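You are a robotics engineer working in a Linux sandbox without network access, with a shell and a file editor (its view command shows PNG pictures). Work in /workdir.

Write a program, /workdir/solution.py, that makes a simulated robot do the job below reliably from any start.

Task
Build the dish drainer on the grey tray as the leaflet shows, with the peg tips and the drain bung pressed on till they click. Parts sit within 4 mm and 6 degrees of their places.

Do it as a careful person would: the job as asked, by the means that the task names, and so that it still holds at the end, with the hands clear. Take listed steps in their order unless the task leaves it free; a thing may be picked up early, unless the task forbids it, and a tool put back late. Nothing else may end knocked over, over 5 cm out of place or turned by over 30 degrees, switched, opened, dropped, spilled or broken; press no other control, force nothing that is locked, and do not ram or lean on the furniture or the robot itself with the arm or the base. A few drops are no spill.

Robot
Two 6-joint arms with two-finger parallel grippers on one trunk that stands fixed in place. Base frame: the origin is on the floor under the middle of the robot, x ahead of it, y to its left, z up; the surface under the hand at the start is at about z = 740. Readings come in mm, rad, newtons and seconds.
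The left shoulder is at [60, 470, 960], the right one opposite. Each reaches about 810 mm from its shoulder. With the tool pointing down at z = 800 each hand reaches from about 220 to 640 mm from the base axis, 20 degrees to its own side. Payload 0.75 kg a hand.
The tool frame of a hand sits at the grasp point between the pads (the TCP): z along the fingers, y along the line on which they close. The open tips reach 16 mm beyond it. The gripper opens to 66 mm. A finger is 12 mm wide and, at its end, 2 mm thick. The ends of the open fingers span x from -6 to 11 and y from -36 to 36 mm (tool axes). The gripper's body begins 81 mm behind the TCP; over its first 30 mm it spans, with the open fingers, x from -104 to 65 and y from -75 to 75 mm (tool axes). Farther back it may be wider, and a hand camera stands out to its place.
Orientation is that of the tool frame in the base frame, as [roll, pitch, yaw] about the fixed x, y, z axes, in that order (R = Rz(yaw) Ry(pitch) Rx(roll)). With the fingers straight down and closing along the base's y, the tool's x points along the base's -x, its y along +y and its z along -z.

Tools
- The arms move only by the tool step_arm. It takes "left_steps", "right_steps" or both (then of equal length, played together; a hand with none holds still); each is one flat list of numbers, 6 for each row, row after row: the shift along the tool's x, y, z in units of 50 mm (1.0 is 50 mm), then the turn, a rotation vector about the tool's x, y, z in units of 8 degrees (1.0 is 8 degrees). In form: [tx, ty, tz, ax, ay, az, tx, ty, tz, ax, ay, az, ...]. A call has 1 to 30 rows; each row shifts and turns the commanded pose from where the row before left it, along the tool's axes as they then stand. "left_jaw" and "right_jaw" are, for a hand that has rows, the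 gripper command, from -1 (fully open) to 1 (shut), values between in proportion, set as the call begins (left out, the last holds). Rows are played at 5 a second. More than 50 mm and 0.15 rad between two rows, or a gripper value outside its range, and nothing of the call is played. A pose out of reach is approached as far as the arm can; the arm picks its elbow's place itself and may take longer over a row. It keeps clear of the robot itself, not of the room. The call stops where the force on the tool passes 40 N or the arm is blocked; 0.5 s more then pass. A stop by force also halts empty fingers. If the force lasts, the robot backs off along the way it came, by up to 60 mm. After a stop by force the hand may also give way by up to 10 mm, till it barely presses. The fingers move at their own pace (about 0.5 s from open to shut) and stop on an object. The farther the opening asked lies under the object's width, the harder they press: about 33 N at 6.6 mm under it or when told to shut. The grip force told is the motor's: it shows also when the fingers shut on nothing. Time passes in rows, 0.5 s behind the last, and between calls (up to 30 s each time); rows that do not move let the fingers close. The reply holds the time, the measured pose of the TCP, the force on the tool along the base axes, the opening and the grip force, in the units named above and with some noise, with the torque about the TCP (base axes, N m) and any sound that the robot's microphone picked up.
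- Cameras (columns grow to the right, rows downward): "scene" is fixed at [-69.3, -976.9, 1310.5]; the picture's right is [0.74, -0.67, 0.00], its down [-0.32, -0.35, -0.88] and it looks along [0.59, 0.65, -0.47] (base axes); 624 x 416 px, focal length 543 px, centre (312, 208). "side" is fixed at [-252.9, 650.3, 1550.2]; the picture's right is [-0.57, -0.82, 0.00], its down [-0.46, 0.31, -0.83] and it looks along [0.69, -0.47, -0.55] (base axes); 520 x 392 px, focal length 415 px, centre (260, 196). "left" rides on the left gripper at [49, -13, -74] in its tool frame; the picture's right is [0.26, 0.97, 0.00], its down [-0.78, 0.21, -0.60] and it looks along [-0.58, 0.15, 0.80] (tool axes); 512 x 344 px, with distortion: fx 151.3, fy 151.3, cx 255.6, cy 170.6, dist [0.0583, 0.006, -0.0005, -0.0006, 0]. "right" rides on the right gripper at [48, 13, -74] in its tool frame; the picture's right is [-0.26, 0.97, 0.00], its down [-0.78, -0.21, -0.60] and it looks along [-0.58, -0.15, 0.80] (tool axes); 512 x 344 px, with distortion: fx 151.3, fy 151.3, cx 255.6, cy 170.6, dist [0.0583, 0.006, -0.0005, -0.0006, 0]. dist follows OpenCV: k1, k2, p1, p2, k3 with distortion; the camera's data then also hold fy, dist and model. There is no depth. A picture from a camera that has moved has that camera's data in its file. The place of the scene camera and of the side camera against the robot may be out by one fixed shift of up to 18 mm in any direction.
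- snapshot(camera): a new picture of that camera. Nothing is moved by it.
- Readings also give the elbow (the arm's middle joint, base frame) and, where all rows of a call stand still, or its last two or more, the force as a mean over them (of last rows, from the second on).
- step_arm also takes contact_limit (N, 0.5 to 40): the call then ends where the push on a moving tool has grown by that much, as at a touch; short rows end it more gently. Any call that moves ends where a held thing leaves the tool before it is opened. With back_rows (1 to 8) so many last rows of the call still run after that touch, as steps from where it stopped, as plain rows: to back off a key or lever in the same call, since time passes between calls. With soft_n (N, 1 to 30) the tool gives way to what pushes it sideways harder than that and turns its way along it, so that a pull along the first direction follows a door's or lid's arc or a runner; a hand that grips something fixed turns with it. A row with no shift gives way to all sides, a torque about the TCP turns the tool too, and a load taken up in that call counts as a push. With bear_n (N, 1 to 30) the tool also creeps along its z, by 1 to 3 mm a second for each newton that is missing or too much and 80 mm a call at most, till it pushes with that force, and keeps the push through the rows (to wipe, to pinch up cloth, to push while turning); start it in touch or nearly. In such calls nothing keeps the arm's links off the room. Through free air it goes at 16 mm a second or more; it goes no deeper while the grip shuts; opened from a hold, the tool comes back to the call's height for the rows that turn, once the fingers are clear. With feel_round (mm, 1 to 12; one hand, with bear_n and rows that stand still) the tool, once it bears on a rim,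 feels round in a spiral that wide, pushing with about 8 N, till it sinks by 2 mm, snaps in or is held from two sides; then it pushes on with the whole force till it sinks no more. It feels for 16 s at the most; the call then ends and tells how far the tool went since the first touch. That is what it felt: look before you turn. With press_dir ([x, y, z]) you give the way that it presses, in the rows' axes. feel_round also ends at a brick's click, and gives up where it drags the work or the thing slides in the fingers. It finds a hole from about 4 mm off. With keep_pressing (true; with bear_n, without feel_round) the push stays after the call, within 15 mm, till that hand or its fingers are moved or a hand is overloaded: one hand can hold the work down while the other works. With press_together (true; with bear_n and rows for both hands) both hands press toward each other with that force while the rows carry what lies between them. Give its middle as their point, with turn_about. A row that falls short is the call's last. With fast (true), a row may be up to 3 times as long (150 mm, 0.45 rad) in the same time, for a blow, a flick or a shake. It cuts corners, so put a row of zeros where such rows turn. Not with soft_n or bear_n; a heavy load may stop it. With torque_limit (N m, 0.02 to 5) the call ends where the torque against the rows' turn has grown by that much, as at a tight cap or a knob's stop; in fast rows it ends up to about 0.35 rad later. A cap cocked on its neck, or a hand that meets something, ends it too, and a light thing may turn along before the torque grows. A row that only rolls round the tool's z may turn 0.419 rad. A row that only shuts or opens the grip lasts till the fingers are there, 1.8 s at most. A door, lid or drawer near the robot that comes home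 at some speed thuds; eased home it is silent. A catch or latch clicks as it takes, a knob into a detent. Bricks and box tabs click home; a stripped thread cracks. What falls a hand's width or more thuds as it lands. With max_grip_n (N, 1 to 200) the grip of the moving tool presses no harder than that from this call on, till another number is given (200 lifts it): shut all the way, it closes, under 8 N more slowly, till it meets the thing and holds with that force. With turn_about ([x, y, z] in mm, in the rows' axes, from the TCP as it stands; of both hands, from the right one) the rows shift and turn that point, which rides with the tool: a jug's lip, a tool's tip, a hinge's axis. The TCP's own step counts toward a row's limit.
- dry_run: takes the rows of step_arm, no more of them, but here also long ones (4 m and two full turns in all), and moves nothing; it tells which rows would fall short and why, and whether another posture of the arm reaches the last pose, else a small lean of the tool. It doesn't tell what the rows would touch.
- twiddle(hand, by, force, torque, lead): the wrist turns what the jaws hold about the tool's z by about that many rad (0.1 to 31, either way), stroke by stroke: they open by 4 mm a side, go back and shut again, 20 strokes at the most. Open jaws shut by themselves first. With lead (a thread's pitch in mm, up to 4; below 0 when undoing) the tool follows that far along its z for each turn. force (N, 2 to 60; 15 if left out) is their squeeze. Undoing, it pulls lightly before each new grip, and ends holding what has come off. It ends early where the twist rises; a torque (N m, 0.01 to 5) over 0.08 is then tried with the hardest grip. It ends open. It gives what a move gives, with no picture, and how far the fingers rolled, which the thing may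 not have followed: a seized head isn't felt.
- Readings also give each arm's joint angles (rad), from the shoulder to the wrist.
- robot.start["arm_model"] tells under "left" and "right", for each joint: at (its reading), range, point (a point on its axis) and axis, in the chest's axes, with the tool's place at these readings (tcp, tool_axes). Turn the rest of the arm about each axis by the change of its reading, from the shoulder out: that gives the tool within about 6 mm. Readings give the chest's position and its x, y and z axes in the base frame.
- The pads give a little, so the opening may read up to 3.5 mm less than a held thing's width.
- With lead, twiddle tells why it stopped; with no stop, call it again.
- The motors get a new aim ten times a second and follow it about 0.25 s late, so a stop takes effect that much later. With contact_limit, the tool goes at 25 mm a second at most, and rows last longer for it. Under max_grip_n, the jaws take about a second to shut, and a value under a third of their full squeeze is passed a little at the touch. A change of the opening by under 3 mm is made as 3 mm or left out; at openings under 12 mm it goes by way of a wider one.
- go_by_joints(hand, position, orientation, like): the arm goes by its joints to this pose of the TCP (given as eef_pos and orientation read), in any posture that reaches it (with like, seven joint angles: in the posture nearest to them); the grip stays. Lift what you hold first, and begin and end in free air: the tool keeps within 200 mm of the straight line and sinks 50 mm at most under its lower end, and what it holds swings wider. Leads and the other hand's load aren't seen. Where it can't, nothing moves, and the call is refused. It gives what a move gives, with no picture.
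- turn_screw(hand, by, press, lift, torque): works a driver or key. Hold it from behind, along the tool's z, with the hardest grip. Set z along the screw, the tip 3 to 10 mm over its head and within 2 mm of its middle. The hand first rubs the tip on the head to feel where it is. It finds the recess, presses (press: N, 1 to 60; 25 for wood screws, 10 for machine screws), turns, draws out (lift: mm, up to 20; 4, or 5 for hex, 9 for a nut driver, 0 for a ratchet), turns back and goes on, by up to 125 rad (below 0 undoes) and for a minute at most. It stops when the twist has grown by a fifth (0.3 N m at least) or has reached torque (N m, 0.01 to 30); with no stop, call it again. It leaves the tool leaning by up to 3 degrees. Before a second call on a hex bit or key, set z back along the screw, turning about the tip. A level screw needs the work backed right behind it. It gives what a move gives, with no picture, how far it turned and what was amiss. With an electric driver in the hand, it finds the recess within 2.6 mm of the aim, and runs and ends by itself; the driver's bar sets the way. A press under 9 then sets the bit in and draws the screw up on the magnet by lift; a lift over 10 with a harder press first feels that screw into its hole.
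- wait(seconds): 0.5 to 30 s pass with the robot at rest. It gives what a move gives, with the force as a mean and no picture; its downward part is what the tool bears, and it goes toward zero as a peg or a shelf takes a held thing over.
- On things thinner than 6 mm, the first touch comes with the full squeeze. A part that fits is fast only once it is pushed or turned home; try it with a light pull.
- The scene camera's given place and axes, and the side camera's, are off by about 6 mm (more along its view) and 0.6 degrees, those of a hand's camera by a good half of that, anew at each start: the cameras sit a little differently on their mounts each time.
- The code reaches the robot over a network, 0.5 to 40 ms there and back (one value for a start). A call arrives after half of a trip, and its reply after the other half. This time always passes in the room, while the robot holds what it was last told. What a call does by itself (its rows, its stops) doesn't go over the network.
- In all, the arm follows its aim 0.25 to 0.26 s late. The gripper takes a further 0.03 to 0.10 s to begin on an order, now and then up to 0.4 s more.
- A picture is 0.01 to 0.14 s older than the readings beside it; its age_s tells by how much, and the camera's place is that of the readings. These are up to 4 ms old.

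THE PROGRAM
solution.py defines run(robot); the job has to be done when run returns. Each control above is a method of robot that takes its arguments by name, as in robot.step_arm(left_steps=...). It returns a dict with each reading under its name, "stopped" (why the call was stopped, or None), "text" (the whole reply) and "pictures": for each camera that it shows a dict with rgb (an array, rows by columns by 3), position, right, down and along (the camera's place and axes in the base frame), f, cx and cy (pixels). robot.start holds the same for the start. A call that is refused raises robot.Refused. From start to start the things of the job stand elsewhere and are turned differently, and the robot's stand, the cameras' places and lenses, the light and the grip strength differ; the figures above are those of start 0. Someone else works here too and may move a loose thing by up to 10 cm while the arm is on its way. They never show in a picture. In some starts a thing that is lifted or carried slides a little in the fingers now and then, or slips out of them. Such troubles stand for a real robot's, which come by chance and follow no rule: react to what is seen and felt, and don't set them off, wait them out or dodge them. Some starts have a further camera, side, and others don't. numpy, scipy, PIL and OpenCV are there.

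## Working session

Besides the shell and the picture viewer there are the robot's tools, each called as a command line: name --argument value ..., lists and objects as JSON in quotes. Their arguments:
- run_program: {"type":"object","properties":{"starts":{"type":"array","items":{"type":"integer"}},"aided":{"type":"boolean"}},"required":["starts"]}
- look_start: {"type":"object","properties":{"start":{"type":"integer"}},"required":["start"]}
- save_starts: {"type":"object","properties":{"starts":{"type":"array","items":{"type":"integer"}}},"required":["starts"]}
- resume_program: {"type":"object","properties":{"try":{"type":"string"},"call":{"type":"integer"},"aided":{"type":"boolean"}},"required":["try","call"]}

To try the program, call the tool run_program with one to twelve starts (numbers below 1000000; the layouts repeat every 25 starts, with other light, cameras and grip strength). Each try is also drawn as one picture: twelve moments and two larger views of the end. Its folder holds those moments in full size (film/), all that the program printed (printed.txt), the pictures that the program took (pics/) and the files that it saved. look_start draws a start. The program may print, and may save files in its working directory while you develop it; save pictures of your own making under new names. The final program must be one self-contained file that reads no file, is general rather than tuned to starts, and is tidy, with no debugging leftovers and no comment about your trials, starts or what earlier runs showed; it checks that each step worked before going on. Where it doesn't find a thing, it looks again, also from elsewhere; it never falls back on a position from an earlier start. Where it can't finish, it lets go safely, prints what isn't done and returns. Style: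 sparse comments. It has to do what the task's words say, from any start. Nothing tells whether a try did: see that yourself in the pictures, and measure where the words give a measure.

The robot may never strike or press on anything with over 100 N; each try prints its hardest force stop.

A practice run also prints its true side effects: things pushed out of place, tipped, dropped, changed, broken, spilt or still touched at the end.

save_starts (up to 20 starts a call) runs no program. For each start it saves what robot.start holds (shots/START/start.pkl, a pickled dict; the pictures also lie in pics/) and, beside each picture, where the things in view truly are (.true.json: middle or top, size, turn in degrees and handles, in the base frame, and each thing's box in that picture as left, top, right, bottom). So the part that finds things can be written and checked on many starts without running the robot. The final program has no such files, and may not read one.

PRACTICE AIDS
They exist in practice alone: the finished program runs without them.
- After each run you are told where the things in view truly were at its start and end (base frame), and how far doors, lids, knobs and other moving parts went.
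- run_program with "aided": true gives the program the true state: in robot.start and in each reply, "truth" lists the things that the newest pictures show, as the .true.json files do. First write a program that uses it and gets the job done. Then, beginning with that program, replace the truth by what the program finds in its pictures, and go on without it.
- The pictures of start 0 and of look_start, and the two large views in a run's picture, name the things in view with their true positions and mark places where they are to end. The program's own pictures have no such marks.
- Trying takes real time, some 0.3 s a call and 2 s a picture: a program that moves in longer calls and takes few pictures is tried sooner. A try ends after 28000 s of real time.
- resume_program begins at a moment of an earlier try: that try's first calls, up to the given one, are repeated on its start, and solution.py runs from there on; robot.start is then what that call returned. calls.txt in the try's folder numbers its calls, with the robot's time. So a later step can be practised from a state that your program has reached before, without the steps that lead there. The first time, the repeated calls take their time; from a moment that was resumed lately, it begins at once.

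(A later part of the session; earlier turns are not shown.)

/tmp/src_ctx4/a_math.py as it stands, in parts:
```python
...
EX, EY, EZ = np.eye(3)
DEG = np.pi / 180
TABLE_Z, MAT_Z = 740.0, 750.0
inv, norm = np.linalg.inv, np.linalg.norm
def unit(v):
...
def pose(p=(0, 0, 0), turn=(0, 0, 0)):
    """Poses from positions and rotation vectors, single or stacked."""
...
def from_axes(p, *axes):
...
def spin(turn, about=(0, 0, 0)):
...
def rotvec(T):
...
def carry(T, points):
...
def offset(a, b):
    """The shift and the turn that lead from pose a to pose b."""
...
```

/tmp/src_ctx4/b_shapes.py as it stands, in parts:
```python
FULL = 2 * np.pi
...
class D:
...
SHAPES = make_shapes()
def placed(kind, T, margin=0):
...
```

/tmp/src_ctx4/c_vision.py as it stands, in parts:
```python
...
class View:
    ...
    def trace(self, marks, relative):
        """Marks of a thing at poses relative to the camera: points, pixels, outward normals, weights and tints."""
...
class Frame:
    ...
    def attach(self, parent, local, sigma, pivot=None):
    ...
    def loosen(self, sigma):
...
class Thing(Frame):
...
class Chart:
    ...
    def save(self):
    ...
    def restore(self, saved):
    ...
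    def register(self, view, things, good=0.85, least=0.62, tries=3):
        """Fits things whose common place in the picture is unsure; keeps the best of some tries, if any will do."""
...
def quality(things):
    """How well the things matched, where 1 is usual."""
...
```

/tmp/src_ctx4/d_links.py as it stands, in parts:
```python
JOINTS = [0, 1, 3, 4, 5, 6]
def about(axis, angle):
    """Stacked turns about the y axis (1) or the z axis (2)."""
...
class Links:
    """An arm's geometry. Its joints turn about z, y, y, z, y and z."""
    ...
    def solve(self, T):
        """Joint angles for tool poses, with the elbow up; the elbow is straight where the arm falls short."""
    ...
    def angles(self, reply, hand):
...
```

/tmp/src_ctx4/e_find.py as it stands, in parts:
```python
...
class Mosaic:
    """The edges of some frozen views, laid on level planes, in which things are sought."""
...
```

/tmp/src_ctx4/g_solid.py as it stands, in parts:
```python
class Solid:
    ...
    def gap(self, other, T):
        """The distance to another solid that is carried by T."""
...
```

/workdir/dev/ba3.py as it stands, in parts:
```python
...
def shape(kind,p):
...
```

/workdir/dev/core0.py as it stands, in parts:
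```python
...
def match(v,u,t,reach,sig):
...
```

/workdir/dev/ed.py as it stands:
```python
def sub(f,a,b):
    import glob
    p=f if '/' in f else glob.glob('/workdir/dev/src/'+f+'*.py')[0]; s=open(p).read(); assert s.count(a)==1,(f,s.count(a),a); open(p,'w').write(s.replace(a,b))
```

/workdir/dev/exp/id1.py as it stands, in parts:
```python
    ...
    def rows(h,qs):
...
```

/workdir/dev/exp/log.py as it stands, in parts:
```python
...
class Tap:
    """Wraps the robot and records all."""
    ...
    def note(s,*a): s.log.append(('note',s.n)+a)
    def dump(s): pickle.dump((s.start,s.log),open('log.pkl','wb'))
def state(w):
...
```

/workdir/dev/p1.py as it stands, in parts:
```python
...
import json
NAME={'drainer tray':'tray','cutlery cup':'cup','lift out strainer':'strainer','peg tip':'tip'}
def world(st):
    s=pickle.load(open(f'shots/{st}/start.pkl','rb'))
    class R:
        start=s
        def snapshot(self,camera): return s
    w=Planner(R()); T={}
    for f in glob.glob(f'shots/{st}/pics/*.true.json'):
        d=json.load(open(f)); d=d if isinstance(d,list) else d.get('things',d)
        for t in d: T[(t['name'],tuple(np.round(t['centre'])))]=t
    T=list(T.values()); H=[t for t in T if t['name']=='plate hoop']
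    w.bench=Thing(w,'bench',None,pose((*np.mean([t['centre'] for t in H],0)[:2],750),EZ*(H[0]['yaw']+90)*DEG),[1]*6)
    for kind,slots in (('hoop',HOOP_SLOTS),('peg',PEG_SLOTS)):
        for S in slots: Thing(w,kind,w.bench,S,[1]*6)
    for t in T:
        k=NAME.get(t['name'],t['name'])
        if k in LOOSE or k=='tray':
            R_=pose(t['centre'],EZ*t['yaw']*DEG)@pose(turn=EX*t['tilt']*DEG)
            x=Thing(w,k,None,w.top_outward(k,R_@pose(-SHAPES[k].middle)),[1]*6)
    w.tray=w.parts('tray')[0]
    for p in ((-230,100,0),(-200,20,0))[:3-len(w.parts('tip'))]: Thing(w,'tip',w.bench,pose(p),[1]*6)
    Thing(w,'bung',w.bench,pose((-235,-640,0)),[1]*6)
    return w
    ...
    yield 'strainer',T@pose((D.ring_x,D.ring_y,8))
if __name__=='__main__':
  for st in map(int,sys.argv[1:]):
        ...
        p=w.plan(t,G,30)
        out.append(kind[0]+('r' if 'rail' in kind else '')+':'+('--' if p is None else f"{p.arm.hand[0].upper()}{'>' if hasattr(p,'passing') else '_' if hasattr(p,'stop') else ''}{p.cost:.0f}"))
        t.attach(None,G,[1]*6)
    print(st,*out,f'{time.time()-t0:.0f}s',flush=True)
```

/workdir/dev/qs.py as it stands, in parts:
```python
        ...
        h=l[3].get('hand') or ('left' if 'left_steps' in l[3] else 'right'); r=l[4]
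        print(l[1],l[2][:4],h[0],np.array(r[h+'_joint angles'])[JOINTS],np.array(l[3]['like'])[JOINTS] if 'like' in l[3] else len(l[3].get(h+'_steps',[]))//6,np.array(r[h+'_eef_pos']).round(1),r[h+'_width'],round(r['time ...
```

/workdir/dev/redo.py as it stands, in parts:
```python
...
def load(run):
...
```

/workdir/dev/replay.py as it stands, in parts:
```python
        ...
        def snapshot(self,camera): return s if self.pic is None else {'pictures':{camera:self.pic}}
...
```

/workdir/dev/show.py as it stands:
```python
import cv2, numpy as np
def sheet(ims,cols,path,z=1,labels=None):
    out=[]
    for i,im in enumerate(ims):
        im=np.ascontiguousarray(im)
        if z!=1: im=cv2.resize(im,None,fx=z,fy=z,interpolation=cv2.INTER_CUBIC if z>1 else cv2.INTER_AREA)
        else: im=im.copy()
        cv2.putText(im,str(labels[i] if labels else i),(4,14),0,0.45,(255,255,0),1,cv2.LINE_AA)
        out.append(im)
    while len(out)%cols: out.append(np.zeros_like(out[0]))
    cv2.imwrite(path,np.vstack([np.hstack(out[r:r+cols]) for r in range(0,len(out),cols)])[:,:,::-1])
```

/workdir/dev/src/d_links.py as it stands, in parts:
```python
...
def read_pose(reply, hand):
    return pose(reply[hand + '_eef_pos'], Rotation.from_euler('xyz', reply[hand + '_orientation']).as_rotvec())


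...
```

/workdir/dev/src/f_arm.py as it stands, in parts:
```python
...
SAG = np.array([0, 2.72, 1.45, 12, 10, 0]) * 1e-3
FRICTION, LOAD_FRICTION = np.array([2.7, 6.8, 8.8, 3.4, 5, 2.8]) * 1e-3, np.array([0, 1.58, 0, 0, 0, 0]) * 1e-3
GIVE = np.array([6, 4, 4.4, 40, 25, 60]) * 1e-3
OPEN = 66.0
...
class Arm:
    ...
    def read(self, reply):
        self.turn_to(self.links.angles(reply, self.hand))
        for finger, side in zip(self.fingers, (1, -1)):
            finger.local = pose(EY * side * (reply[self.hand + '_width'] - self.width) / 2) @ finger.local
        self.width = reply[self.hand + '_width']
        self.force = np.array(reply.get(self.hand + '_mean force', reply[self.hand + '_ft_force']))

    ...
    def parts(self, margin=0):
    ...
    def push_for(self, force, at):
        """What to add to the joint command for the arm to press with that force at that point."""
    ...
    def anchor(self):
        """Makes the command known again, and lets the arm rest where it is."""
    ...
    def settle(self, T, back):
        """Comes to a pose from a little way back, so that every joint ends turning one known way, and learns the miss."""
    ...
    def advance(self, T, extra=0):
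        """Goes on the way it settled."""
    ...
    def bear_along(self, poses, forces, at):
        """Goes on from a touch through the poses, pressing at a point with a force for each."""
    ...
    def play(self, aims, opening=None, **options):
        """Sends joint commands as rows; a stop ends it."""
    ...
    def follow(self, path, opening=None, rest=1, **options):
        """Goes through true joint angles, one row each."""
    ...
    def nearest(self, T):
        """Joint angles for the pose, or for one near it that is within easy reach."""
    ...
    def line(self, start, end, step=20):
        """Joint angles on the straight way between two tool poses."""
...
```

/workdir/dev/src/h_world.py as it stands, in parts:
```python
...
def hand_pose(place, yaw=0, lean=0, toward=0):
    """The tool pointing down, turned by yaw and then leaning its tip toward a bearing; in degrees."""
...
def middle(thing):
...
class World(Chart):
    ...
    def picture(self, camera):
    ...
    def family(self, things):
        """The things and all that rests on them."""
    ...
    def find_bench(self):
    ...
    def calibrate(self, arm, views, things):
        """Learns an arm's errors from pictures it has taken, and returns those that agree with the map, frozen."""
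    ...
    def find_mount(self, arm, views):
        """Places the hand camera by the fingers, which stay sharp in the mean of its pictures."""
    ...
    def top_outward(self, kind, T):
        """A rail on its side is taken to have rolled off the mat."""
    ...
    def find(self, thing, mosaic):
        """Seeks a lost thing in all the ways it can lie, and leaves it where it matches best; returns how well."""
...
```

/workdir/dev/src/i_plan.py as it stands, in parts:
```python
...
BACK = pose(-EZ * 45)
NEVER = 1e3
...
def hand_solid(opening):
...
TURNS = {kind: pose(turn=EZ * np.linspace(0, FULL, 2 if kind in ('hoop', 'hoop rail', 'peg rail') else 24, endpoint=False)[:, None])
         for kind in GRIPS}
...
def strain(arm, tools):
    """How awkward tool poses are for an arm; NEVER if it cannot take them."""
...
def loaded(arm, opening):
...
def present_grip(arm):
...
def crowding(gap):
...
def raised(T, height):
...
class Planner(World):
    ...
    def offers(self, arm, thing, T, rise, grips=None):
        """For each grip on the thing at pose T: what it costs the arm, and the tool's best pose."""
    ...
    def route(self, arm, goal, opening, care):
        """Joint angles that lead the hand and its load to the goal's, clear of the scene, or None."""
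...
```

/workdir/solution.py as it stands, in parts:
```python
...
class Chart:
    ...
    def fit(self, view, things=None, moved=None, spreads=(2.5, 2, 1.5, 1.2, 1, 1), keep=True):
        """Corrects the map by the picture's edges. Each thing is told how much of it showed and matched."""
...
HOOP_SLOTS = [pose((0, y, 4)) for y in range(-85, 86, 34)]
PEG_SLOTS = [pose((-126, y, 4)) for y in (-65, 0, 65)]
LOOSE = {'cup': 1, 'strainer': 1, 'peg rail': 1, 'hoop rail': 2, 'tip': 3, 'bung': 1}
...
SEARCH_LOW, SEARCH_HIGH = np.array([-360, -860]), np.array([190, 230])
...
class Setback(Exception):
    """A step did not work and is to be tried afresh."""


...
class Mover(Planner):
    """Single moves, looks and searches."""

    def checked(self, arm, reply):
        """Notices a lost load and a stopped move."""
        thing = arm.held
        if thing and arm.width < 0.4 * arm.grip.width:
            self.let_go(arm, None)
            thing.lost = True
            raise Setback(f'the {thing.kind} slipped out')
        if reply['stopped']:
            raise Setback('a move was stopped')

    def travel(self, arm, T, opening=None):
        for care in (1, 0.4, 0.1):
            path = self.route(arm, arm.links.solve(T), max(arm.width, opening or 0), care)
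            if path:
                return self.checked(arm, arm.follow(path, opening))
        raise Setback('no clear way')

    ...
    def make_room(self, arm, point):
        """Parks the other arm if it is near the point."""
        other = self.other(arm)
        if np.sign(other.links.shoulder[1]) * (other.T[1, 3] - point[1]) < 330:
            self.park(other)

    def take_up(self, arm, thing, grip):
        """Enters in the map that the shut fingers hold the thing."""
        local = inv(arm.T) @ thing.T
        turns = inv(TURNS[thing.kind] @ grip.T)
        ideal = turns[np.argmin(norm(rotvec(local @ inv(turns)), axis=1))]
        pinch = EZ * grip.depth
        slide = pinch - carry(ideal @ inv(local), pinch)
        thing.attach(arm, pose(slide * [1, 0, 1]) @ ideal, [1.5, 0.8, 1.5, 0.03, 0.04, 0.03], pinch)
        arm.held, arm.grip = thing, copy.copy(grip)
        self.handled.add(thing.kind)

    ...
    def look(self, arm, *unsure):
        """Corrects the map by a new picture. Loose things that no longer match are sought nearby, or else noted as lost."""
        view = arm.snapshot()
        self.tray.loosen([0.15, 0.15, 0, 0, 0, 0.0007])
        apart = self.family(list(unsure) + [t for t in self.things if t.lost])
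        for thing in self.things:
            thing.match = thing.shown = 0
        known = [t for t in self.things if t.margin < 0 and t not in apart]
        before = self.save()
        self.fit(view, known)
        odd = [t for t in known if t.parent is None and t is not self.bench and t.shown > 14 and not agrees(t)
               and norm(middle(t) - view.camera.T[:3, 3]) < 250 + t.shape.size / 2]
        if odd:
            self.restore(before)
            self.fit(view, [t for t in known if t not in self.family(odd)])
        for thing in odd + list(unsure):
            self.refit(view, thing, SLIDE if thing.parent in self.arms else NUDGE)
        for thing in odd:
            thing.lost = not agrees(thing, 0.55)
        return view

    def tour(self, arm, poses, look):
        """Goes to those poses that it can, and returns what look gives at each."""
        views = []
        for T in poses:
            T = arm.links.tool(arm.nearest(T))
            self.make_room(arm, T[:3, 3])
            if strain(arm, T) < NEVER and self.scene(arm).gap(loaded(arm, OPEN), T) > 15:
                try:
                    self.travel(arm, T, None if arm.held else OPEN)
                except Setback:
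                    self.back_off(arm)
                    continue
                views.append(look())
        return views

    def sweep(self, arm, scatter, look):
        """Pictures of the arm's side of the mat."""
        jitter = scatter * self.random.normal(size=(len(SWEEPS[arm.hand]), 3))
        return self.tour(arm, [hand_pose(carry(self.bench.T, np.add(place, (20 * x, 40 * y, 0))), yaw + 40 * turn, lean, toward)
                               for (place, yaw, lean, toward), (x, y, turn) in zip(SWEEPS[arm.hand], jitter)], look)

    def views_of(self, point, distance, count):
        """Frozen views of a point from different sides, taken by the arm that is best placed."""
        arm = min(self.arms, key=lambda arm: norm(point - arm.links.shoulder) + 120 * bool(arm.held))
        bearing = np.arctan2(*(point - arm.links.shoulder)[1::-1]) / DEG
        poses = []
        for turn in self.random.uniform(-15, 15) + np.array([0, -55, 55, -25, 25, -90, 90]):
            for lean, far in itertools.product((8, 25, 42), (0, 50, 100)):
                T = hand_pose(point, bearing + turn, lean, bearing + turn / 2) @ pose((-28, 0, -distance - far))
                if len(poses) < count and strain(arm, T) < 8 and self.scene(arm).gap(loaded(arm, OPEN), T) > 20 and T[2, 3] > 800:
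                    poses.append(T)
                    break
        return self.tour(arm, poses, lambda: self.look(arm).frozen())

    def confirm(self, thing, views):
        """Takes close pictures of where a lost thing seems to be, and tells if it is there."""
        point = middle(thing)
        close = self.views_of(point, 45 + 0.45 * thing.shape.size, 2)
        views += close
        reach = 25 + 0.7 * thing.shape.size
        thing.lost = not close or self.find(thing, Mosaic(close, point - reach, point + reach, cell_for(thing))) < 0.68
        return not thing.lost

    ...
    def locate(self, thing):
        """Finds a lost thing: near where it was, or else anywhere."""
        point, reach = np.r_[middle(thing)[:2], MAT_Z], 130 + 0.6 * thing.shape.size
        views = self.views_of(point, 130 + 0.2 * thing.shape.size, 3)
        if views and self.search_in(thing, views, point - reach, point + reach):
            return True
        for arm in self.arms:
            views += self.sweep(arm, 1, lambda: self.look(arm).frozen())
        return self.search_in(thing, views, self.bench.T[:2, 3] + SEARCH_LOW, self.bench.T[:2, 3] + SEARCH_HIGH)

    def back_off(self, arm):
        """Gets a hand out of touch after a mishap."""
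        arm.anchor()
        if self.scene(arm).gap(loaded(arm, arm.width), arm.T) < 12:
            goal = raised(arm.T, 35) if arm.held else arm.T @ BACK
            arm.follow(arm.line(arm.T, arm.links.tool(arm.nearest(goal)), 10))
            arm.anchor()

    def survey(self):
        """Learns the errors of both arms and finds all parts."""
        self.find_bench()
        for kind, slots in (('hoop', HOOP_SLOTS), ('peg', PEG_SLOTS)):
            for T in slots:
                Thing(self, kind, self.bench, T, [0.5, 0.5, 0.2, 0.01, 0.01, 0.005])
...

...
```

```bash
cd /workdir; cat > dev/src/j_moves.py <<'EOF'
SWEEPS = {'right': [((-176, -280, 240), 0, 0, 0), ((-86, -250, 210), 15, 15, 0), ((-86, -110, 230), 70, 25, 60),
                    ((-245, -200, 190), 30, 0, 0), ((-255, -400, 190), 0, 0, 0), ((-136, -380, 160), -80, 10, -60),
                    ((-250, -600, 190), -20, 0, 0), ((-46, -560, 190), 20, 15, 0), ((20, -700, 190), 0, 20, -10),
                    ((-190, -680, 160), 0, 15, -90)],
          'left': [((-176, 80, 250), 0, 0, 0), ((-96, 80, 230), -30, 25, -30), ((-226, 0, 210), -70, 10, -70),
                   ((-255, -60, 200), -10, 0, 0), ((-156, 170, 210), 50, 20, -20), ((-250, 130, 180), 0, 0, 0)]}
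SLIDE = [3, 0.3, 3, 0.02, 0.12, 0.02]
CREEP = [0.1, 0.05, 0.1, 0.003, 0.015, 0.003]
NUDGE = [3, 3, 0.3, 0.002, 0.002, 0.025]
SNAPPING = ('tip', 'bung')


class Setback(Exception):
    """A step did not work and is to be tried afresh."""


class Mover(Planner):
    """Single moves, looks and searches."""

    def checked(self, arm, reply):
        """Notices a lost load and a stopped move."""
        thing = arm.held
        if thing and arm.width < 0.4 * arm.grip.width:
            self.let_go(arm)
            thing.lost = True
            raise Setback(f'the {thing.kind} slipped out')
        if reply['stopped']:
            raise Setback('a move was stopped')

    def travel(self, arm, T, opening=None):
        for care in (1, 0.4, 0.1):
            path = self.route(arm, arm.links.solve(T), max(arm.width, opening or 0), care)
            if path:
                return self.checked(arm, arm.follow(path, opening))
        raise Setback('no clear way')

    def glide(self, arm, T, step=12):
        self.checked(arm, arm.follow(arm.line(arm.T, T, step)))

    def jaws(self, arm, opening, force=200):
        return arm.play(arm.aim[None], opening, max_grip_n=force)

    def park(self, arm):
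        home = hand_pose((300, arm.links.shoulder[1], 1060))
        if norm(arm.T[:3, 3] - home[:3, 3]) > 60:
            self.travel(arm, home, None if arm.held else OPEN)

    def make_room(self, arm, point):
        """Parks the other arm if it is near the point."""
        other = self.other(arm)
        if np.sign(other.links.shoulder[1]) * (other.T[1, 3] - point[1]) < 330:
            self.park(other)

    def take_up(self, arm, thing, grip):
        """Enters in the map that the shut fingers hold the thing."""
        local = inv(arm.T) @ thing.T
        turns = inv(TURNS[thing.kind] @ grip.T)
        ideal = turns[np.argmin(norm(rotvec(local @ inv(turns)), axis=1))]
        pinch = EZ * grip.depth
        slide = pinch - carry(ideal @ inv(local), pinch)
        thing.attach(arm, pose(slide * [1, 0, 1]) @ ideal, [1.5, 0.8, 1.5, 0.03, 0.04, 0.03], pinch)
        arm.held, arm.grip = thing, grip
        self.handled.add(thing.kind)

    def let_go(self, arm):
        """Enters in the map that the held thing is loose again."""
        thing, arm.held = arm.held, None
        local = inv(self.mat.T) @ thing.T
        thing.attach(self.mat, local, [1.5, 1.5, 1.5, 0.02, 0.02, 0.02], local[:3, 3])

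    def refit(self, view, thing, sigma):
        """Fits a thing that may have shifted, with all on it: where it was, or farther off if that matches clearly better."""
        things, before = self.family([thing]), self.save()
        self.fit(view, things)
        plain, fitted, results = quality(things), self.save(), [(t.match, t.shown) for t in things]
        self.restore(before)
        thing.loosen(sigma)
        if not self.register(view, things, 1.15, max(plain + 0.05, 0.66), 1 + (plain < 0.8)):
            self.restore(fitted if plain > 0.55 else before)
            for t, result in zip(things, results):
                t.match, t.shown = result

    def amiss(self, thing, least, showing=0):
        """If enough of a thing and all on it should have shown in the last picture, and did not match."""
        things = self.family([thing])
        return sum(t.shown for t in things) >= showing and quality(things) < least

    def look(self, arm, *unsure):
        """Corrects the map by a new picture. Loose things that no longer match are sought nearby, or else noted as lost."""
        view = arm.snapshot()
        self.tray.loosen([0.15, 0.15, 0, 0, 0, 0.0007])
        for thing in self.things:
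            thing.match = thing.shown = 0
        known = [self.mat] + self.known(self.family(unsure))
        before = self.save()
        self.fit(view, known)
        odd = [t for t in known if t.parent is self.mat and self.amiss(t, 0.58, 14 + t.shape.size / 8)
               and norm(middle(t) - view.camera.T[:3, 3]) < 250 + t.shape.size / 2]
        if odd:
            self.restore(before)
            self.fit(view, [t for t in known if t not in self.family(odd)])
        for thing in odd + list(unsure):
            self.refit(view, thing, SLIDE if thing.parent in self.arms else NUDGE)
        for thing in odd:
            thing.lost = self.amiss(thing, 0.5)
        return view

    def tour(self, arm, poses, look):
        """Goes to those poses that it can, and returns what look gives at each."""
        views = []
        for T in poses:
            T = arm.links.tool(arm.nearest(T))
            try:
                self.make_room(arm, T[:3, 3])
                if strain(arm, T) < NEVER and self.scene(arm).gap(loaded(arm, OPEN), T) > 15:
                    self.travel(arm, T, None if arm.held else OPEN)
                    views.append(look())
            except Setback:
                self.back_off(arm)
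        return views

    def sweep(self, arm, scatter, look):
        """Pictures of the arm's side of the mat."""
        jitter = scatter * self.random.normal(size=(len(SWEEPS[arm.hand]), 3))
        return self.tour(arm, [hand_pose(carry(self.mat.T, np.add(place, (20 * x, 40 * y, 0))), yaw + 40 * turn, lean, toward)
                               for (place, yaw, lean, toward), (x, y, turn) in zip(SWEEPS[arm.hand], jitter)], look)

    def views_of(self, point, distance, count, *unsure):
        """Frozen views of a point from different sides, taken by the arm that is best placed."""
        arm = min(self.arms, key=lambda arm: norm(point - arm.links.shoulder) + 120 * bool(arm.held))
        bearing = np.arctan2(*(point - arm.links.shoulder)[1::-1]) / DEG
        poses, scene, body = [], self.scene(), loaded(arm, OPEN)
        for turn in self.random.uniform(-15, 15) + np.array([0, -55, 55, -25, 25, -90, 90]):
            for lean, far in itertools.product((8, 25, 42), (0, 50, 100)):
                T = hand_pose(point, bearing + turn, lean, bearing + turn / 2) @ pose((-28, 0, -distance - far))
                if len(poses) < count and strain(arm, T) < 8 and scene.gap(body, T) > 20 and T[2, 3] > 800:
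                    poses.append(T)
                    break
        return self.tour(arm, poses, lambda: self.look(arm, *unsure).frozen())

    def confirm(self, thing, views):
        """Takes close pictures of where a lost thing seems to be, and tells if it is there."""
        point, thing.lost = middle(thing), True
        close = self.views_of(point, 45 + 0.45 * thing.shape.size, 2)
        views += close
        reach = 25 + 0.7 * thing.shape.size
        thing.lost = not close or self.find(thing, Mosaic(close, point - reach, point + reach, cell_for(thing))) < 0.68
        return not thing.lost

    def search_in(self, thing, views, low, high, mosaic=None):
        """Seeks a lost thing in the views; what is small or not plain is checked from close by."""
        for _ in range(3):
            fitness = self.find(thing, mosaic or Mosaic(views, low, high, cell_for(thing)))
            thing.lost, mosaic = fitness < 0.85 or thing.kind in SNAPPING, None
            if not thing.lost or fitness < 0.3 or self.confirm(thing, views):
                break
        return not thing.lost

    def locate(self, thing):
        """Finds a lost thing: near where it was, or else anywhere."""
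        point, reach = np.r_[middle(thing)[:2], MAT_Z], 130 + 0.6 * thing.shape.size
        views = self.views_of(point, 130 + 0.2 * thing.shape.size, 3)
        if views and self.search_in(thing, views, point - reach, point + reach):
            return True
        for arm in self.arms:
            views += self.sweep(arm, 1, lambda: self.look(arm).frozen())
        return self.search_in(thing, views, self.mat.T[:2, 3] + SEARCH_LOW, self.mat.T[:2, 3] + SEARCH_HIGH)

    def back_off(self, arm):
        """Gets a hand out of touch after a mishap."""
        arm.anchor()
        if self.scene(arm).gap(loaded(arm, arm.width), arm.T) < 12:
            goal = raised(arm.T, 35) if arm.held else arm.T @ BACK
            arm.follow(arm.line(arm.T, arm.links.tool(arm.nearest(goal)), 10))
            arm.anchor()

    def survey(self):
        """Learns the errors of both arms and finds all parts."""
        self.find_bench()
        pictures = {}
        for arm in self.arms:
            arm.anchor()
        for arm in self.arms:
            pictures[arm] = self.sweep(arm, 0, arm.snapshot)
            self.find_mount(arm, pictures[arm])
            self.calibrate(arm, pictures[arm], [self.mat, self.holder])

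        def views(things):
            return [view for arm in self.arms for view in self.calibrate(arm, pictures[arm], things)]

        low, high = self.mat.T[:2, 3] + SEARCH_LOW, self.mat.T[:2, 3] + SEARCH_HIGH
        frozen = views([self.mat, self.holder])
        self.tray = self.unseen('tray')
        if self.search_in(self.tray, frozen, low, high) or self.locate(self.tray):
            self.tray.loosen([2, 2, 0, 0, 0, 0.01])
            frozen = views(self.family([self.mat]))
        mosaic = Mosaic(list(frozen), low, high)
        for kind, count in LOOSE.items():
            for _ in range(count):
                self.search_in(self.unseen(kind), frozen, low, high, mosaic)

    def unseen(self, kind):
        thing = Thing(self, kind, self.mat, pose((-120, -350, 0)), np.ones(6))
        thing.lost = True
        return thing


def cell_for(thing):
    return 4 if thing.kind in ('tray', 'holder') else 2.5
EOF
cat > dev/src/k_job.py <<'EOF'
FLOOR = 5.0
SQUEEZE = {'tip': 6, 'bung': 7, 'cup': 9}
FEELERS = np.array([(0, 0), (0, 0)] + [(radius * np.cos(angle), radius * np.sin(angle)) for radius, count in ((1, 4), (1.9, 6))
                                       for angle in np.arange(count) * FULL / count + radius])
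DEPTHS = np.array([2.5, 5.5, 9, 14, 20, 28, 38, 48, 58])
TRIES = 10


def nearest_turn(thing, T):
    """The turn about its own axis that leaves a thing as it is and brings pose T nearest to its pose."""
    yaw = np.arctan2(*(inv(T) @ thing.T)[1::-1, 0])
    return pose(turn=EZ * (yaw if len(TURNS[thing.kind]) > 2 else np.pi * np.round(yaw / np.pi)))


class Fitting:
    """Lowers what an arm holds into a seat, which it enters by the given travel."""

    def __init__(self, world, arm, seat, travel):
        self.world, self.arm, self.thing, self.seat, self.travel = world, arm, arm.held, seat, travel
        self.turn = inv(seat()) @ world.offers(arm, self.thing, seat(), travel + 12, [present_grip(arm)])[1][0] @ self.thing.local

    def tool(self, height, aside=(0, 0), lean=(0, 0, 0)):
        """The tool's pose that has the thing's foot so far over its seat."""
        T = pose((*aside, height)) @ self.seat() @ self.turn
        T = spin(lean, T[:3, 3]) @ T @ inv(self.thing.local)
        if strain(self.arm, T) >= NEVER and self.miss()[2] > self.travel:
            raise Setback(f'the {self.thing.kind} is held badly')
        return T

    def miss(self):
        return self.thing.T[:3, 3] - self.seat()[:3, 3]

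    def watch(self):
        self.thing.loosen(CREEP)
        self.world.watch(self.arm, *[self.world.tray] * (self.travel > 0), self.thing)

    def hover(self, aside, lean=(0, 0, 0)):
        """Comes to rest just over the seat's mouth."""
        self.arm.settle(self.tool(self.travel + 5, aside, lean), EZ * 6)
        self.watch()
        for _ in range(4):
            self.arm.settle(self.tool(self.travel + 2.5 + 6 * norm(lean), aside, lean), EZ * 6)
            if norm(self.miss()[:2] - aside) < (0.45 if self.travel else 3):
                break
        self.world.trace('near', aside, self.miss(), quality([self.thing]))

    def sink(self, depths, aside, lean=(0, 0, 0), slack=2.2):
        """Goes down by steps till the thing stays behind."""
        for height in self.travel - depths:
            if height < self.miss()[2] - 0.5:
                self.world.checked(self.arm, self.arm.advance(self.tool(height, aside, lean)))
                self.world.trace('down', height, self.miss(), self.arm.force, self.arm.width)
                if self.miss()[2] > height + slack:
                    break

    def hook(self, number):
        """Dips the edge of a leaning foot into the hole, draws it against the hole's wall and rights it there."""
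        arm, travel, scene, hand = self.arm, self.travel, self.world.scene(self.arm), hand_solid(self.arm.grip.opening)
        ways = about(2, np.arange(8) * FULL / 8)[:, :3, 0]
        tools = [spin(np.cross(EZ, way) * 10 * DEG, self.seat()[:3, 3] + EZ * travel) @ self.tool(travel) for way in ways]
        costs = np.array([strain(arm, T) + crowding(scene.gap(hand, T) - 4) for T in tools])
        way = ways[np.argmin(costs + min(number, 2) * self.world.random.random(8))]
        lean, short = np.cross(EZ, way) * 10 * DEG, -2.3 * way[:2]
        self.world.glide(arm, self.tool(travel + 11, short, lean))
        self.hover(short, lean)
        self.sink(np.array([0.5, 2, 3.5]), short, lean, 1.2)
        touch, mouth, shares = self.miss()[2], self.thing.T[:3, 3], np.r_[np.linspace(0, 1, 8), 1]
        for poses, drags in (([self.tool(touch - 1.5 * s, short * (1 - s), lean) for s in shares], shares),
                             ([self.tool(touch - 1.5 - 4 * s, (0, 0), lean * (1 - s)) for s in shares], 1 - shares ** 2)):
            self.world.checked(arm, arm.bear_along(poses, 1.5 * (np.outer(drags[1:], way) - EZ), mouth))
        arm.turning = np.sign(arm.links.solve(self.tool(travel - 8)) - arm.links.solve(self.tool(travel - 4)))

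    def lower(self):
        """Tries gently, and a little aside each time, till the thing is in."""
        world, travel = self.world, self.travel
        world.come_over(self.arm, self.tool(travel + 12))
        world.travel(self.arm, self.tool(travel + 12))
        self.watch()
        for number, aside in enumerate(FEELERS[:12 if travel else 2]):
            if self.thing.kind == 'peg':
                self.hook(number)
                aside = (0, 0)
            else:
                self.hover(aside)
            self.sink(np.r_[DEPTHS[DEPTHS < travel - 2], travel + 0.5], aside)
            if self.miss()[2] < max(2.5, travel - 2.5 if self.thing.kind in SNAPPING else min(6, 0.3 * travel)):
                return
            if self.miss()[2] < travel - 4:
                world.glide(self.arm, self.tool(travel + 6), 5)
            world.tray.loosen([0.5, 0.5, 0, 0, 0, 0.003])
        raise Setback(f'the {self.thing.kind} did not go in')

    def press(self):
        """Presses straight down, harder and harder, with a new grip if need be; tells if the thing clicked."""
        world, arm = self.world, self.arm
        for most in (22, 26, 34):
            world.jaws(arm, 0)
            T, point = self.tool(0), self.thing.T[:3, 3]
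            for force in range(6, most + 1, 4):
                if world.clicks == self.clicks and arm.T[2, 3] > T[2, 3] - 5:
                    reply = arm.advance(raised(T, arm.T[2, 3] - T[2, 3] - 1), arm.push_for(-EZ * force, point))
                    world.trace('push', force, arm.T[:3, 3] - T[:3, 3], arm.force, arm.width, reply['text'])
            arm.anchor()
            if world.clicks > self.clicks:
                return True
            world.jaws(arm, arm.grip.opening)
            arm.settle(raised(T, 1.5), EZ * 4)
        return False


class Builder(Mover):
    """The steps of the leaflet."""

    def list_steps(self):
        """Each step has a kind of part, its seat on the tray, how far it goes in, and the steps that it rests on."""
        def steps(kind, seats, travel, on=()):
            seats = sorted(seats, key=lambda T: -norm(carry(self.tray.T, T[:3, 3]) - self.right.links.shoulder))
            return [SimpleNamespace(kind=kind, seat=T, travel=travel, on=list(on), part=None, tries=0) for T in seats]

        rails = steps('hoop rail', [pose((D.hx, y, FLOOR)) for y in (D.hy0, D.hy1)], 17)
        peg_rail = steps('peg rail', [pose((0, D.py, FLOOR))], 17)
        hoops = steps('hoop', [pose((D.hx + x, -28, FLOOR), EZ * np.pi / 2) for x in range(-85, 86, 34)], 22, rails)
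        pegs = steps('peg', [pose((x, D.py, FLOOR)) for x in (-85, 0, 85)], 24, peg_rail)
        tips = [steps('tip', [raised(peg.seat, 106.5)], 11.5, [peg])[0] for peg in pegs]
        bung = steps('bung', [pose((D.boss_x, D.boss_y, FLOOR))], 8.3)
        cup = steps('cup', [pose((D.ring_x, D.ring_y, FLOOR))], 13)
        return rails + peg_rail + hoops + pegs + tips + bung + cup + steps('strainer', [raised(cup[0].seat, 4)], 68, cup)

    def seat(self, step):
        """Where a step's part has to go, by where the parts under it really sit."""
        T = self.tray.T @ step.seat
        moves = [under.part.T @ inv(self.tray.T @ under.seat @ nearest_turn(under.part, self.tray.T @ under.seat)) for under in step.on]
        if step.kind == 'hoop':
            feet = [carry(move, carry(self.tray.T, np.array([step.seat[0, 3], under.seat[1, 3], 25])))
                    for move, under in zip(moves, step.on)]
            across = unit((feet[0] - feet[1]) * [1, 1, 0])
            return from_axes(np.r_[np.mean(feet, 0)[:2], T[2, 3]], across * np.sign(across @ T[:3, 0]),
                             np.cross(EZ, across) * np.sign(across @ T[:3, 0]), EZ)
        mouth = T[:3, 3] + EZ * step.travel
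        return pose(carry(moves[0], mouth) - mouth) @ T if moves else T

    def sits(self, step, part):
        """If the part is in its place."""
        T = self.tray.T @ step.seat
        T = T @ nearest_turn(part, T)
        shift = middle(part) - carry(T, part.shape.middle)
        axes = [2] if len(TURNS[part.kind]) > 2 else [0, 2]
        return not part.lost and norm(shift) < 4 and all(part.T[:3, i] @ T[:3, i] > np.cos(6 * DEG) for i in axes)

    def pin(self, step, part):
        """Enters in the map that the part is in the step's seat, with the play that it has there."""
        T, parent = self.seat(step), step.on[0].part if len(step.on) == 1 else self.tray
        local = inv(parent.T) @ T @ nearest_turn(part, T)
        tilt = 0.002 if 'rail' in part.kind else 0.012
        part.attach(parent, local, [0.3, 0.3, 0.8 if part.kind in SNAPPING else 0.2, tilt, tilt, 0.003], local[:3, 3])

    def watch(self, arm, *unsure):
        """Looks, and gives up the attempt if something is not where the map has it."""
        self.look(arm, *unsure)
        for thing in unsure:
            thing.lost = thing.parent not in self.arms and self.amiss(thing, 0.55)
        for thing in self.things:
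            if thing.lost and thing not in self.missing:
                raise Setback(f'the {thing.kind} is not where it was')

    def come_over(self, arm, T, opening=None):
        """Stops well above a pose, to see that the way down is free."""
        self.make_room(arm, T[:3, 3])
        if norm(arm.T[:3, 3] - T[:3, 3]) > 70:
            above = arm.links.tool(arm.nearest(raised(T, 55)))
            if strain(arm, above) < NEVER and self.scene(arm).gap(loaded(arm, opening or arm.width), above) > 8:
                self.travel(arm, above, opening)
                self.watch(arm, *filter(None, [arm.held]))

    def close_on(self, arm, thing, grip, relative):
        """Brings the open hand from close by to its pose relative to the thing, and shuts it."""
        for _ in range(2):
            self.watch(arm, thing)
            shift, _ = offset(arm.T, thing.T @ relative @ BACK)
            if norm(shift) < 4:
                break
            self.glide(arm, thing.T @ relative @ BACK)
        self.glide(arm, thing.T @ relative @ pose(-EZ * 12))
        self.look(arm, thing)
        arm.settle(thing.T @ relative, -arm.T[:3, 2] * 10)
        if norm(offset(arm.T, thing.T @ relative)[0]) > 1.5:
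            arm.settle(thing.T @ relative, -arm.T[:3, 2] * 6)
        self.jaws(arm, 0, SQUEEZE.get(thing.kind, 200))
        if not 0.4 * grip.width < arm.width < grip.width + 4:
            self.jaws(arm, grip.opening)
            thing.lost = thing.parent not in self.arms
            raise Setback(f'the grip missed the {thing.kind}')

    def fetch(self, thing, plan):
        arm, relative = plan.arm, inv(thing.T) @ plan.tool
        self.come_over(arm, thing.T @ relative @ BACK, plan.grip.opening)
        self.travel(arm, thing.T @ relative @ BACK, plan.grip.opening)
        thing.loosen([1, 1, 0.5, 0.005, 0.005, 0.01])
        self.close_on(arm, thing, plan.grip, relative)
        self.take_up(arm, thing, plan.grip)
        self.glide(arm, raised(arm.T, 32), 8)
        self.look(arm, thing)

    def hand_over(self, thing, plan):
        giver, taker, passing = plan.arm, plan.passing.taker, plan.passing
        relative = nearest_turn(thing, giver.T @ inv(plan.grip.T)).T @ plan.grip.T @ inv(passing.giving) @ passing.taking
        self.make_room(giver, passing.giving[:3, 3])
        self.travel(giver, passing.giving)
        thing.loosen(CREEP)
        self.look(giver, thing)
        self.travel(taker, thing.T @ relative @ BACK, passing.grip.opening)
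        giver.anchor()
        self.close_on(taker, thing, passing.grip, relative)
        self.jaws(giver, plan.grip.opening)
        giver.held = None
        self.take_up(taker, thing, passing.grip)
        self.glide(giver, giver.T @ BACK)
        self.look(taker, thing)
        self.park(giver)

    def release(self, arm):
        self.jaws(arm, arm.grip.opening)
        self.let_go(arm)

    def lay_down(self, arm, T):
        thing = arm.held
        Fitting(self, arm, lambda: T, 0).lower()
        self.release(arm)
        self.glide(arm, arm.T @ BACK)
        self.watch(arm, thing)

    def unload(self, arm):
        """Lays what the hand holds on a free spot of the mat, turned as it is."""
        thing, body = arm.held, loaded(arm, arm.grip.opening)
        spots, room = self.spots(thing)
        self.back_off(arm)
        for spot in spots[np.argsort(norm(spots - middle(thing), axis=1) - 10 * room.clip(max=30))[:40]]:
            T = pose(spot - middle(thing)) @ arm.T
            T = raised(T, spot[2] + 3 - (carry(T, body.probes[:, :3])[:, 2] - body.probes[:, 3]).min())
            if max(strain(arm, T), strain(arm, raised(T, 40))) < NEVER and self.scene(arm).gap(body, T) > 2:
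                self.make_room(arm, spot)
                self.travel(arm, raised(T, 40))
                self.glide(arm, T, 6)
                self.release(arm)
                thing.lost = True
                return self.glide(arm, raised(arm.T, 40))
        raise Setback(f'no room to lay the {thing.kind} down')

    def fit_in(self, arm, thing, step):
        fitting = Fitting(self, arm, lambda: self.seat(step), step.travel)
        fitting.clicks = self.clicks
        fitting.lower()
        if thing.kind in SNAPPING and fitting.press():
            self.clicked.add(thing)
        self.release(arm)
        self.pin(step, thing)
        self.tray.loosen([0.5, 0.5, 0, 0, 0, 0.003])
        self.glide(arm, arm.T @ BACK)
        self.look(arm, self.tray)
        self.trace('released', step.kind, thing.T[:3, 3] - self.seat(step)[:3, 3], quality([thing]), thing.shown, thing in self.clicked)
        if thing not in self.clicked and (self.amiss(thing, 0.55) or not self.sits(step, thing)):
            self.recheck(step, thing)

    def recheck(self, step, part):
        """Looks from two more sides if a part is in its seat; if not, it is lost."""
        part.lost = True
        views = self.views_of(middle(part), 45 + 0.45 * part.shape.size, 2, self.tray)
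        self.pin(step, part)
        results = []
        for view in views:
            self.fit(view, [part])
            results.append(copy.copy(part))
        part.lost = quality(results) < 0.5
        self.trace('rechecked', step.kind, part.T[:3, 3] - self.seat(step)[:3, 3], quality(results), len(views))

    def free(self, kind):
        return [t for t in self.parts(kind) if not t.lost and all(t is not step.part for step in self.steps)]

    def attempt(self, step):
        """Gets a part to the step's seat, by as many stages as it takes."""
        for arm in self.arms:
            if arm.held and arm.held.kind != step.kind:
                self.unload(arm)
        for _ in range(6):
            free = [arm.held for arm in self.arms if arm.held] or sorted(self.free(step.kind), key=lambda t: (
                not self.sits(step, t), t.parent is self.holder, self.failures.get(t, 0), t.T[1, 3]))
            thing, plan = next(((t, plan) for t in free for plan in [self.plan(t, self.seat(step), step.travel + 12)] if plan), (None, None))
            if plan is None:
                self.missing -= set(self.parts(step.kind))
                for t in free:
                    if t.parent in self.arms:
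                        self.unload(t.parent)
                    t.lost = True
                raise Setback(f'no {step.kind} can be brought there')
            self.failures[thing] = self.failures.get(thing, 0) + 1
            self.trace('plan', step.kind, plan)
            if plan.arm.held is not thing:
                self.fetch(thing, plan)
            if hasattr(plan, 'passing'):
                self.hand_over(thing, plan)
            elif hasattr(plan, 'stop'):
                self.lay_down(plan.arm, plan.stop)
            else:
                return self.fit_in(plan.arm, thing, step)

    def recover(self):
        """Finds what was lost, the biggest things first."""
        for thing in sorted(self.things, key=lambda t: -t.shape.size):
            if thing.lost and thing not in self.missing and not self.locate(thing):
                self.missing.add(thing)

    def review(self):
        """Notes which steps are done, and returns those that are not."""
        for step in self.steps:
            if step.part and (step.part.lost or step.part.parent in [self.mat, *self.arms]):
                step.part = None
            for part in self.free(step.kind) if not step.part and all(under.part for under in step.on) else ():
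                if part.parent not in self.arms and self.sits(step, part) and (part in self.clicked or step.kind not in SNAPPING):
                    step.part = part
                    if part.parent is self.mat:
                        self.pin(step, part)
        return [step for step in self.steps if not step.part]

    def inspect(self):
        """Looks the drainer over once more; a part that does not show in its place is sought."""
        results = {step.part: [] for step in self.steps}

        def look():
            self.look(self.right, self.tray)
            for part in results:
                results[part].append(copy.copy(part))

        point = middle(self.tray) + EZ * 60
        bearing = np.arctan2(*(point - self.right.links.shoulder)[1::-1]) / DEG
        self.tour(self.right, [hand_pose(point, bearing + turn, 22, bearing + turn) @ pose((-28, 0, -150)) for turn in (-40, 0, 40)], look)
        self.trace('inspected', [round(quality(shots), 2) for shots in results.values()])
        for step in self.steps:
            if quality(results[step.part]) < 0.45 and sum(shot.shown for shot in results[step.part]) > 25:
                self.recheck(step, step.part)

    def build(self):
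        """Does the steps in their order, each till it is done or has failed too often."""
        self.missing, self.clicked, self.failures, self.steps = set(), set(), {}, []
        self.survey()
        self.recover()
        self.steps, inspected, shaken = self.list_steps(), 0, False
        self.trace('surveyed')
        for _ in range(TRIES * len(self.steps)):
            try:
                for arm in self.arms if shaken else ():
                    self.back_off(arm)
                shaken = False
                self.recover()
                pending = self.review()
                if pending and pending[0].tries < TRIES:
                    self.whim, inspected = min(pending[0].tries, 3), False
                    pending[0].tries += 1
                    if self.tray.lost:
                        self.missing.discard(self.tray)
                    else:
                        self.attempt(pending[0])
                elif pending or inspected:
                    break
                else:
                    self.inspect()
                    inspected = True
            except (Setback, self.robot.Refused) as setback:
                self.trace('setback', str(setback))
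                shaken = True

    def finish(self):
        """Frees the hands and takes them away."""
        for arm in self.arms:
            for action in (self.back_off, self.unload, self.unload, self.park, self.back_off, self.park):
                if arm.held or action != self.unload:
                    with contextlib.suppress(Setback, self.robot.Refused):
                        action(arm)


def run(robot):
    builder = Builder(robot)
    builder.build()
    builder.finish()
    pending = builder.review()
    print('Not done: ' + ', '.join(step.kind for step in pending) if pending else 'The drainer is built.')
EOF
python - <<'EOF'
import sys; sys.path.insert(0,'/workdir/dev')
from ed import sub
sub('a_','import copy\n','import contextlib\nimport copy\n')
sub('k_','''    def list_steps(self):''','''    def trace(self, *words):
        pass

    def list_steps(self):''')
sub('k_',"        fitting.clicks = self.clicks\n","")
sub('k_',"        self.world, self.arm, self.thing, self.seat, self.travel = world, arm, arm.held, seat, travel\n","        self.world, self.arm, self.thing, self.seat, self.travel, self.clicks = world, arm, arm.held, seat, travel, world.clicks\n")
sub('k_',"inspected, shaken = self.list_steps(), 0, False","inspected, shaken = self.list_steps(), False, False")
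EOF
cat > dev/exp/e3.py <<'EOF'
def run(robot):
    tap=Tap(robot); w=Builder(tap); t0=time.time()
    try: w.build(); w.finish()
    except Exception as e:
        import traceback; tap.note('error',traceback.format_exc()); print('ERR',repr(e))
    tap.note('end',state(w)); tap.dump(); print('done',sum(s.part is not None for s in w.steps),'setbacks',sum(l[0]=='note' and l[2]=='setback' for l in tap.log),'calls',tap.n,'cpu',round(time.process_time()),'wall',round(time.time()-t0))
EOF
cat dev/replay.py | head -60
```

```text
import sys; sys.path.insert(0,'/workdir/dev')
from lib import *
import json
STARTS=[0,1,7,10,12,13,16,17,18,19,21,24]
def load(st):
    s,log=pickle.load(open(f'/workdir/runs/006_start{st}/log.pkl','rb'))
    class R:
        start=s; pic=None
        def snapshot(self,camera): return s if self.pic is None else {'pictures':{camera:self.pic}}
    r=R(); w=World(r); views=[]
    for l in log:
        if l[0]=='pic':
            arm=getattr(w,l[1]); arm.read(l[3]); r.pic=l[2]; v=arm.snapshot(); v.arm,v.reading=arm,arm.reading; views.append(v)
    truth=[]
    for tr in [s['truth']]+[l[4] for l in log if l[0]=='pic' and l[4]]:
        for t in tr:
            if not any(t['name']==u['name'] and norm(np.subtract(t['centre'],u['centre']))<3 for u in truth): truth.append(t)
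    return w,views,truth
```

```bash
cd /workdir; cat > dev/fake.py <<'EOF'
"""Logic test: perfect arms, no vision. python dev/fake.py starts..."""
import sys; sys.path.insert(0,'/workdir/dev')
from lib import *
import json
SAG*=0; FRICTION*=0; LOAD_FRICTION*=0; GIVE*=0.1
NAME={'drainer tray':'tray','cutlery cup':'cup','lift out strainer':'strainer','peg tip':'tip'}
class Refused(Exception): pass
class Fake:
    Refused=Refused
    def __init__(s,st):
        s.start=pickle.load(open(f'/workdir/shots/{st}/start.pkl','rb')); s.L={h:Links(s.start,h) for h in('left','right')}
        s.q={h:s.L[h].angles(s.start,h) for h in s.L}; s.w={h:66. for h in s.L}; s.expect={}; s.n=0; s.rows=0
    def snapshot(s,camera): return s.start
    def reply(s):
        r=dict(stopped=None,text=''); s.n+=1
        for h in s.L:
            T=s.L[h].tool(s.q[h]); r[h+'_eef_pos']=T[:3,3]; r[h+'_orientation']=Rotation.from_matrix(T[:3,:3]).as_euler('xyz')
            r[h+'_joint angles']=np.insert(s.q[h]*s.L[h].signs,2,0); r[h+'_width']=s.w[h]; r[h+'_ft_force']=[0,0,0]
        return r
    def go_by_joints(s,hand,position,orientation,like):
        s.q[hand]=np.array(like)[JOINTS]*s.L[hand].signs; return s.reply()
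    def step_arm(s,**k):
        for h in s.L:
            if h+'_steps' in k:
                T=s.L[h].tool(s.q[h]); rows=np.reshape(k[h+'_steps'],(-1,6)); s.rows+=len(rows)
                assert len(rows)<=30 and norm(rows[:,:3],axis=1).max()<=1 and norm(rows[:,3:],axis=1).max()*8*DEG<=.15
                for r in rows: T=T@pose(r[:3]*50,r[3:]*8*DEG)
                s.q[h]=s.L[h].solve(T)
                if h+'_jaw' in k: o=(1-k[h+'_jaw'])*33; s.w[h]=o if o>1 else s.expect[h]
        return s.reply()
def truth(st):
    T={}
    for f in glob.glob(f'/workdir/shots/{st}/pics/*.true.json'):
        d=json.load(open(f)); d=d if isinstance(d,list) else d.get('things',d)
        for t in d: T[(t['name'],tuple(np.round(t['centre'])))]=t
    return list(T.values())
FOUND=pickle.load(open('/workdir/dev/found.pkl','rb')) if os.path.exists('/workdir/dev/found.pkl') else {}
class B(Builder):
    def survey(w):
        T=truth(w.st); H=[t for t in T if t['name']=='plate hoop']
        w.mat=Thing(w,'mat',None,pose((*np.mean([t['centre'] for t in H],0)[:2],750),EZ*(H[0]['yaw']+90)*DEG),[1]*6); w.holder=Thing(w,'holder',w.mat,pose(),[1]*6)
        for kind,slots in (('hoop',HOOP_SLOTS),('peg',PEG_SLOTS)):
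            for S in slots: Thing(w,kind,w.holder,S,[1]*6)
        add=lambda k,X: Thing(w,k,w.mat,inv(w.mat.T)@X,[1]*6)
        if w.st%25 in FOUND:
            for k,X in FOUND[w.st%25]: add(k,X)
        else:
            for t in T:
                k=NAME.get(t['name'],t['name'])
                if k in LOOSE or k=='tray':
                    add(k,w.top_outward(k,pose(t['centre'],EZ*t['yaw']*DEG)@pose(turn=EX*t['tilt']*DEG)@pose(-SHAPES[k].middle)))
            for p in ((-230,100,0),(-200,20,0))[:3-len(w.parts('tip'))]: Thing(w,'tip',w.mat,pose(p),[1]*6)
            Thing(w,'bung',w.mat,pose((-235,-640,0)),[1]*6)
        w.tray=w.parts('tray')[0]
    def look(w,arm,*u):
        for t in w.things: t.match,t.shown=.8,50
        return SimpleNamespace(frozen=lambda:None)
    def locate(w,t): t.lost=False; return True
    def close_on(w,arm,thing,grip,rel): w.robot.expect[arm.hand]=grip.width; super().close_on(arm,thing,grip,rel)
    def trace(w,*a):
        if a[0]=='push': w.clicks+=1
        if a[0]=='plan':
            p=a[2]; w.out.append(a[1][0]+('r' if 'rail' in a[1] else '')+':'+f"{p.arm.hand[0].upper()}{'>' if hasattr(p,'passing') else '_' if hasattr(p,'stop') else ''}{p.cost:.0f}")
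        if a[0]=='setback':
            w.out.append('['+a[1]+']')
            if sum(o[0]=='[' for o in w.out)>3: raise KeyError
if __name__=='__main__':
    for st in map(int,sys.argv[1:]):
        r=Fake(st); w=B(r); w.st=st; w.out=[]; t0=time.time()
        try: w.build(); w.finish()
        except KeyError: pass
        print(st,*w.out,'pending',len(w.review()),'calls',r.n,'rows',r.rows,f'{time.time()-t0:.0f}s',flush=True)
EOF
(timeout 500 python dev/fake.py 0 10 > /tmp/f0.txt 2>&1 &) ; timeout 500 python dev/fake.py 13 21; sleep 5; cat /tmp/f0.txt
```

```text
Traceback (most recent call last):
  File "/workdir/dev/fake.py", line 70, in <module>
    try: w.build(); w.finish()
         ~~~~~~~^^
  File "/workdir/dev/src/k_job.py", line 347, in build
    self.recover()
    ~~~~~~~~~~~~^^
  File "/workdir/dev/src/k_job.py", line 310, in recover
    for thing in sorted(self.things, key=lambda t: -t.shape.size):
                 ~~~~~~^^^^^^^^^^^^^^^^^^^^^^^^^^^^^^^^^^^^^^^^^^
  File "/workdir/dev/src/k_job.py", line 310, in <lambda>
    for thing in sorted(self.things, key=lambda t: -t.shape.size):
                                                    ^^^^^^^^^^^^
  File "/workdir/dev/src/b_shapes.py", line 23, in size
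    return np.ptp(self.probes[:, :3], axis=0).max()
           ~~~~~~^^^^^^^^^^^^^^^^^^^^^^^^^^^^
ValueError: zero-size array to reduction operation maximum which has no identityTraceback (most recent call last):
  File "/workdir/dev/fake.py", line 70, in <module>
    try: w.build(); w.finish()
         ~~~~~~~^^
  File "/workdir/dev/src/k_job.py", line 347, in build
    self.recover()
    ~~~~~~~~~~~~^^
  File "/workdir/dev/src/k_job.py", line 310, in recover
    for thing in sorted(self.things, key=lambda t: -t.shape.size):
                 ~~~~~~^^^^^^^^^^^^^^^^^^^^^^^^^^^^^^^^^^^^^^^^^^
  File "/workdir/dev/src/k_job.py", line 310, in <lambda>
    for thing in sorted(self.things, key=lambda t: -t.shape.size):
                                                    ^^^^^^^^^^^^
  File "/workdir/dev/src/b_shapes.py", line 23, in size
    return np.ptp(self.probes[:, :3], axis=0).max()
           ~~~~~~^^^^^^^^^^^^^^^^^^^^^^^^^^^^
    return _methods._ptp(a, axis=axis, out=out, **kwargs)
           ~~~~~~~~~~~~~^^^^^^^^^^^^^^^^^^^^^^^^^^^^^^^^^
    umr_maximum(a, axis, None, out, keepdims),
    ~~~~~~~~~~~^^^^^^^^^^^^^^^^^^^^^^^^^^^^^^
ValueError: zero-size array to reduction operation maximum which has no identity
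```

```bash
cd /workdir; python - <<'EOF'
import sys; sys.path.insert(0,'/workdir/dev')
from ed import sub
sub('k_','''        for thing in sorted(self.things, key=lambda t: -t.shape.size):
            if thing.lost and thing not in self.missing and not self.locate(thing):
''','''        for thing in sorted((t for t in self.things if t.lost and t not in self.missing), key=lambda t: -t.shape.size):
            if not self.locate(thing):
''')
EOF
(timeout 500 python dev/fake.py 0 10 > /tmp/f0.txt 2>&1 &) ; timeout 500 python dev/fake.py 13 21; sleep 5; cat /tmp/f0.txt
```

```text
13 hr:R>11 hr:L>4 hr:R1 hr:R0 pr:R0 h:R5 h:L>6 h:R2 h:L>6 h:R2 h:L>6 h:R2 h:L>6 h:R2 h:L>6 h:R2 p:R2 p:L2 p:L1 t:R4 t:L5 t:L4 b:R5 c:R0 s:R0 pending 0 calls 477 rows 2207 38s
21 hr:R1 [no hoop rail can be brought there] [no hoop rail can be brought there] [no hoop rail can be brought there] [no hoop rail can be brought there] pending 17 calls 27 rows 85 2s
0 hr:R0 hr:R0 pr:R0 h:R4 h:R4 h:R5 h:L>7 h:R2 h:L>7 h:R2 h:L>7 h:R2 p:R0 p:R1 p:R2 t:R2 t:R4 t:R5 b:R4 c:R1 s:R0 pending 0 calls 427 rows 1723 29s
```

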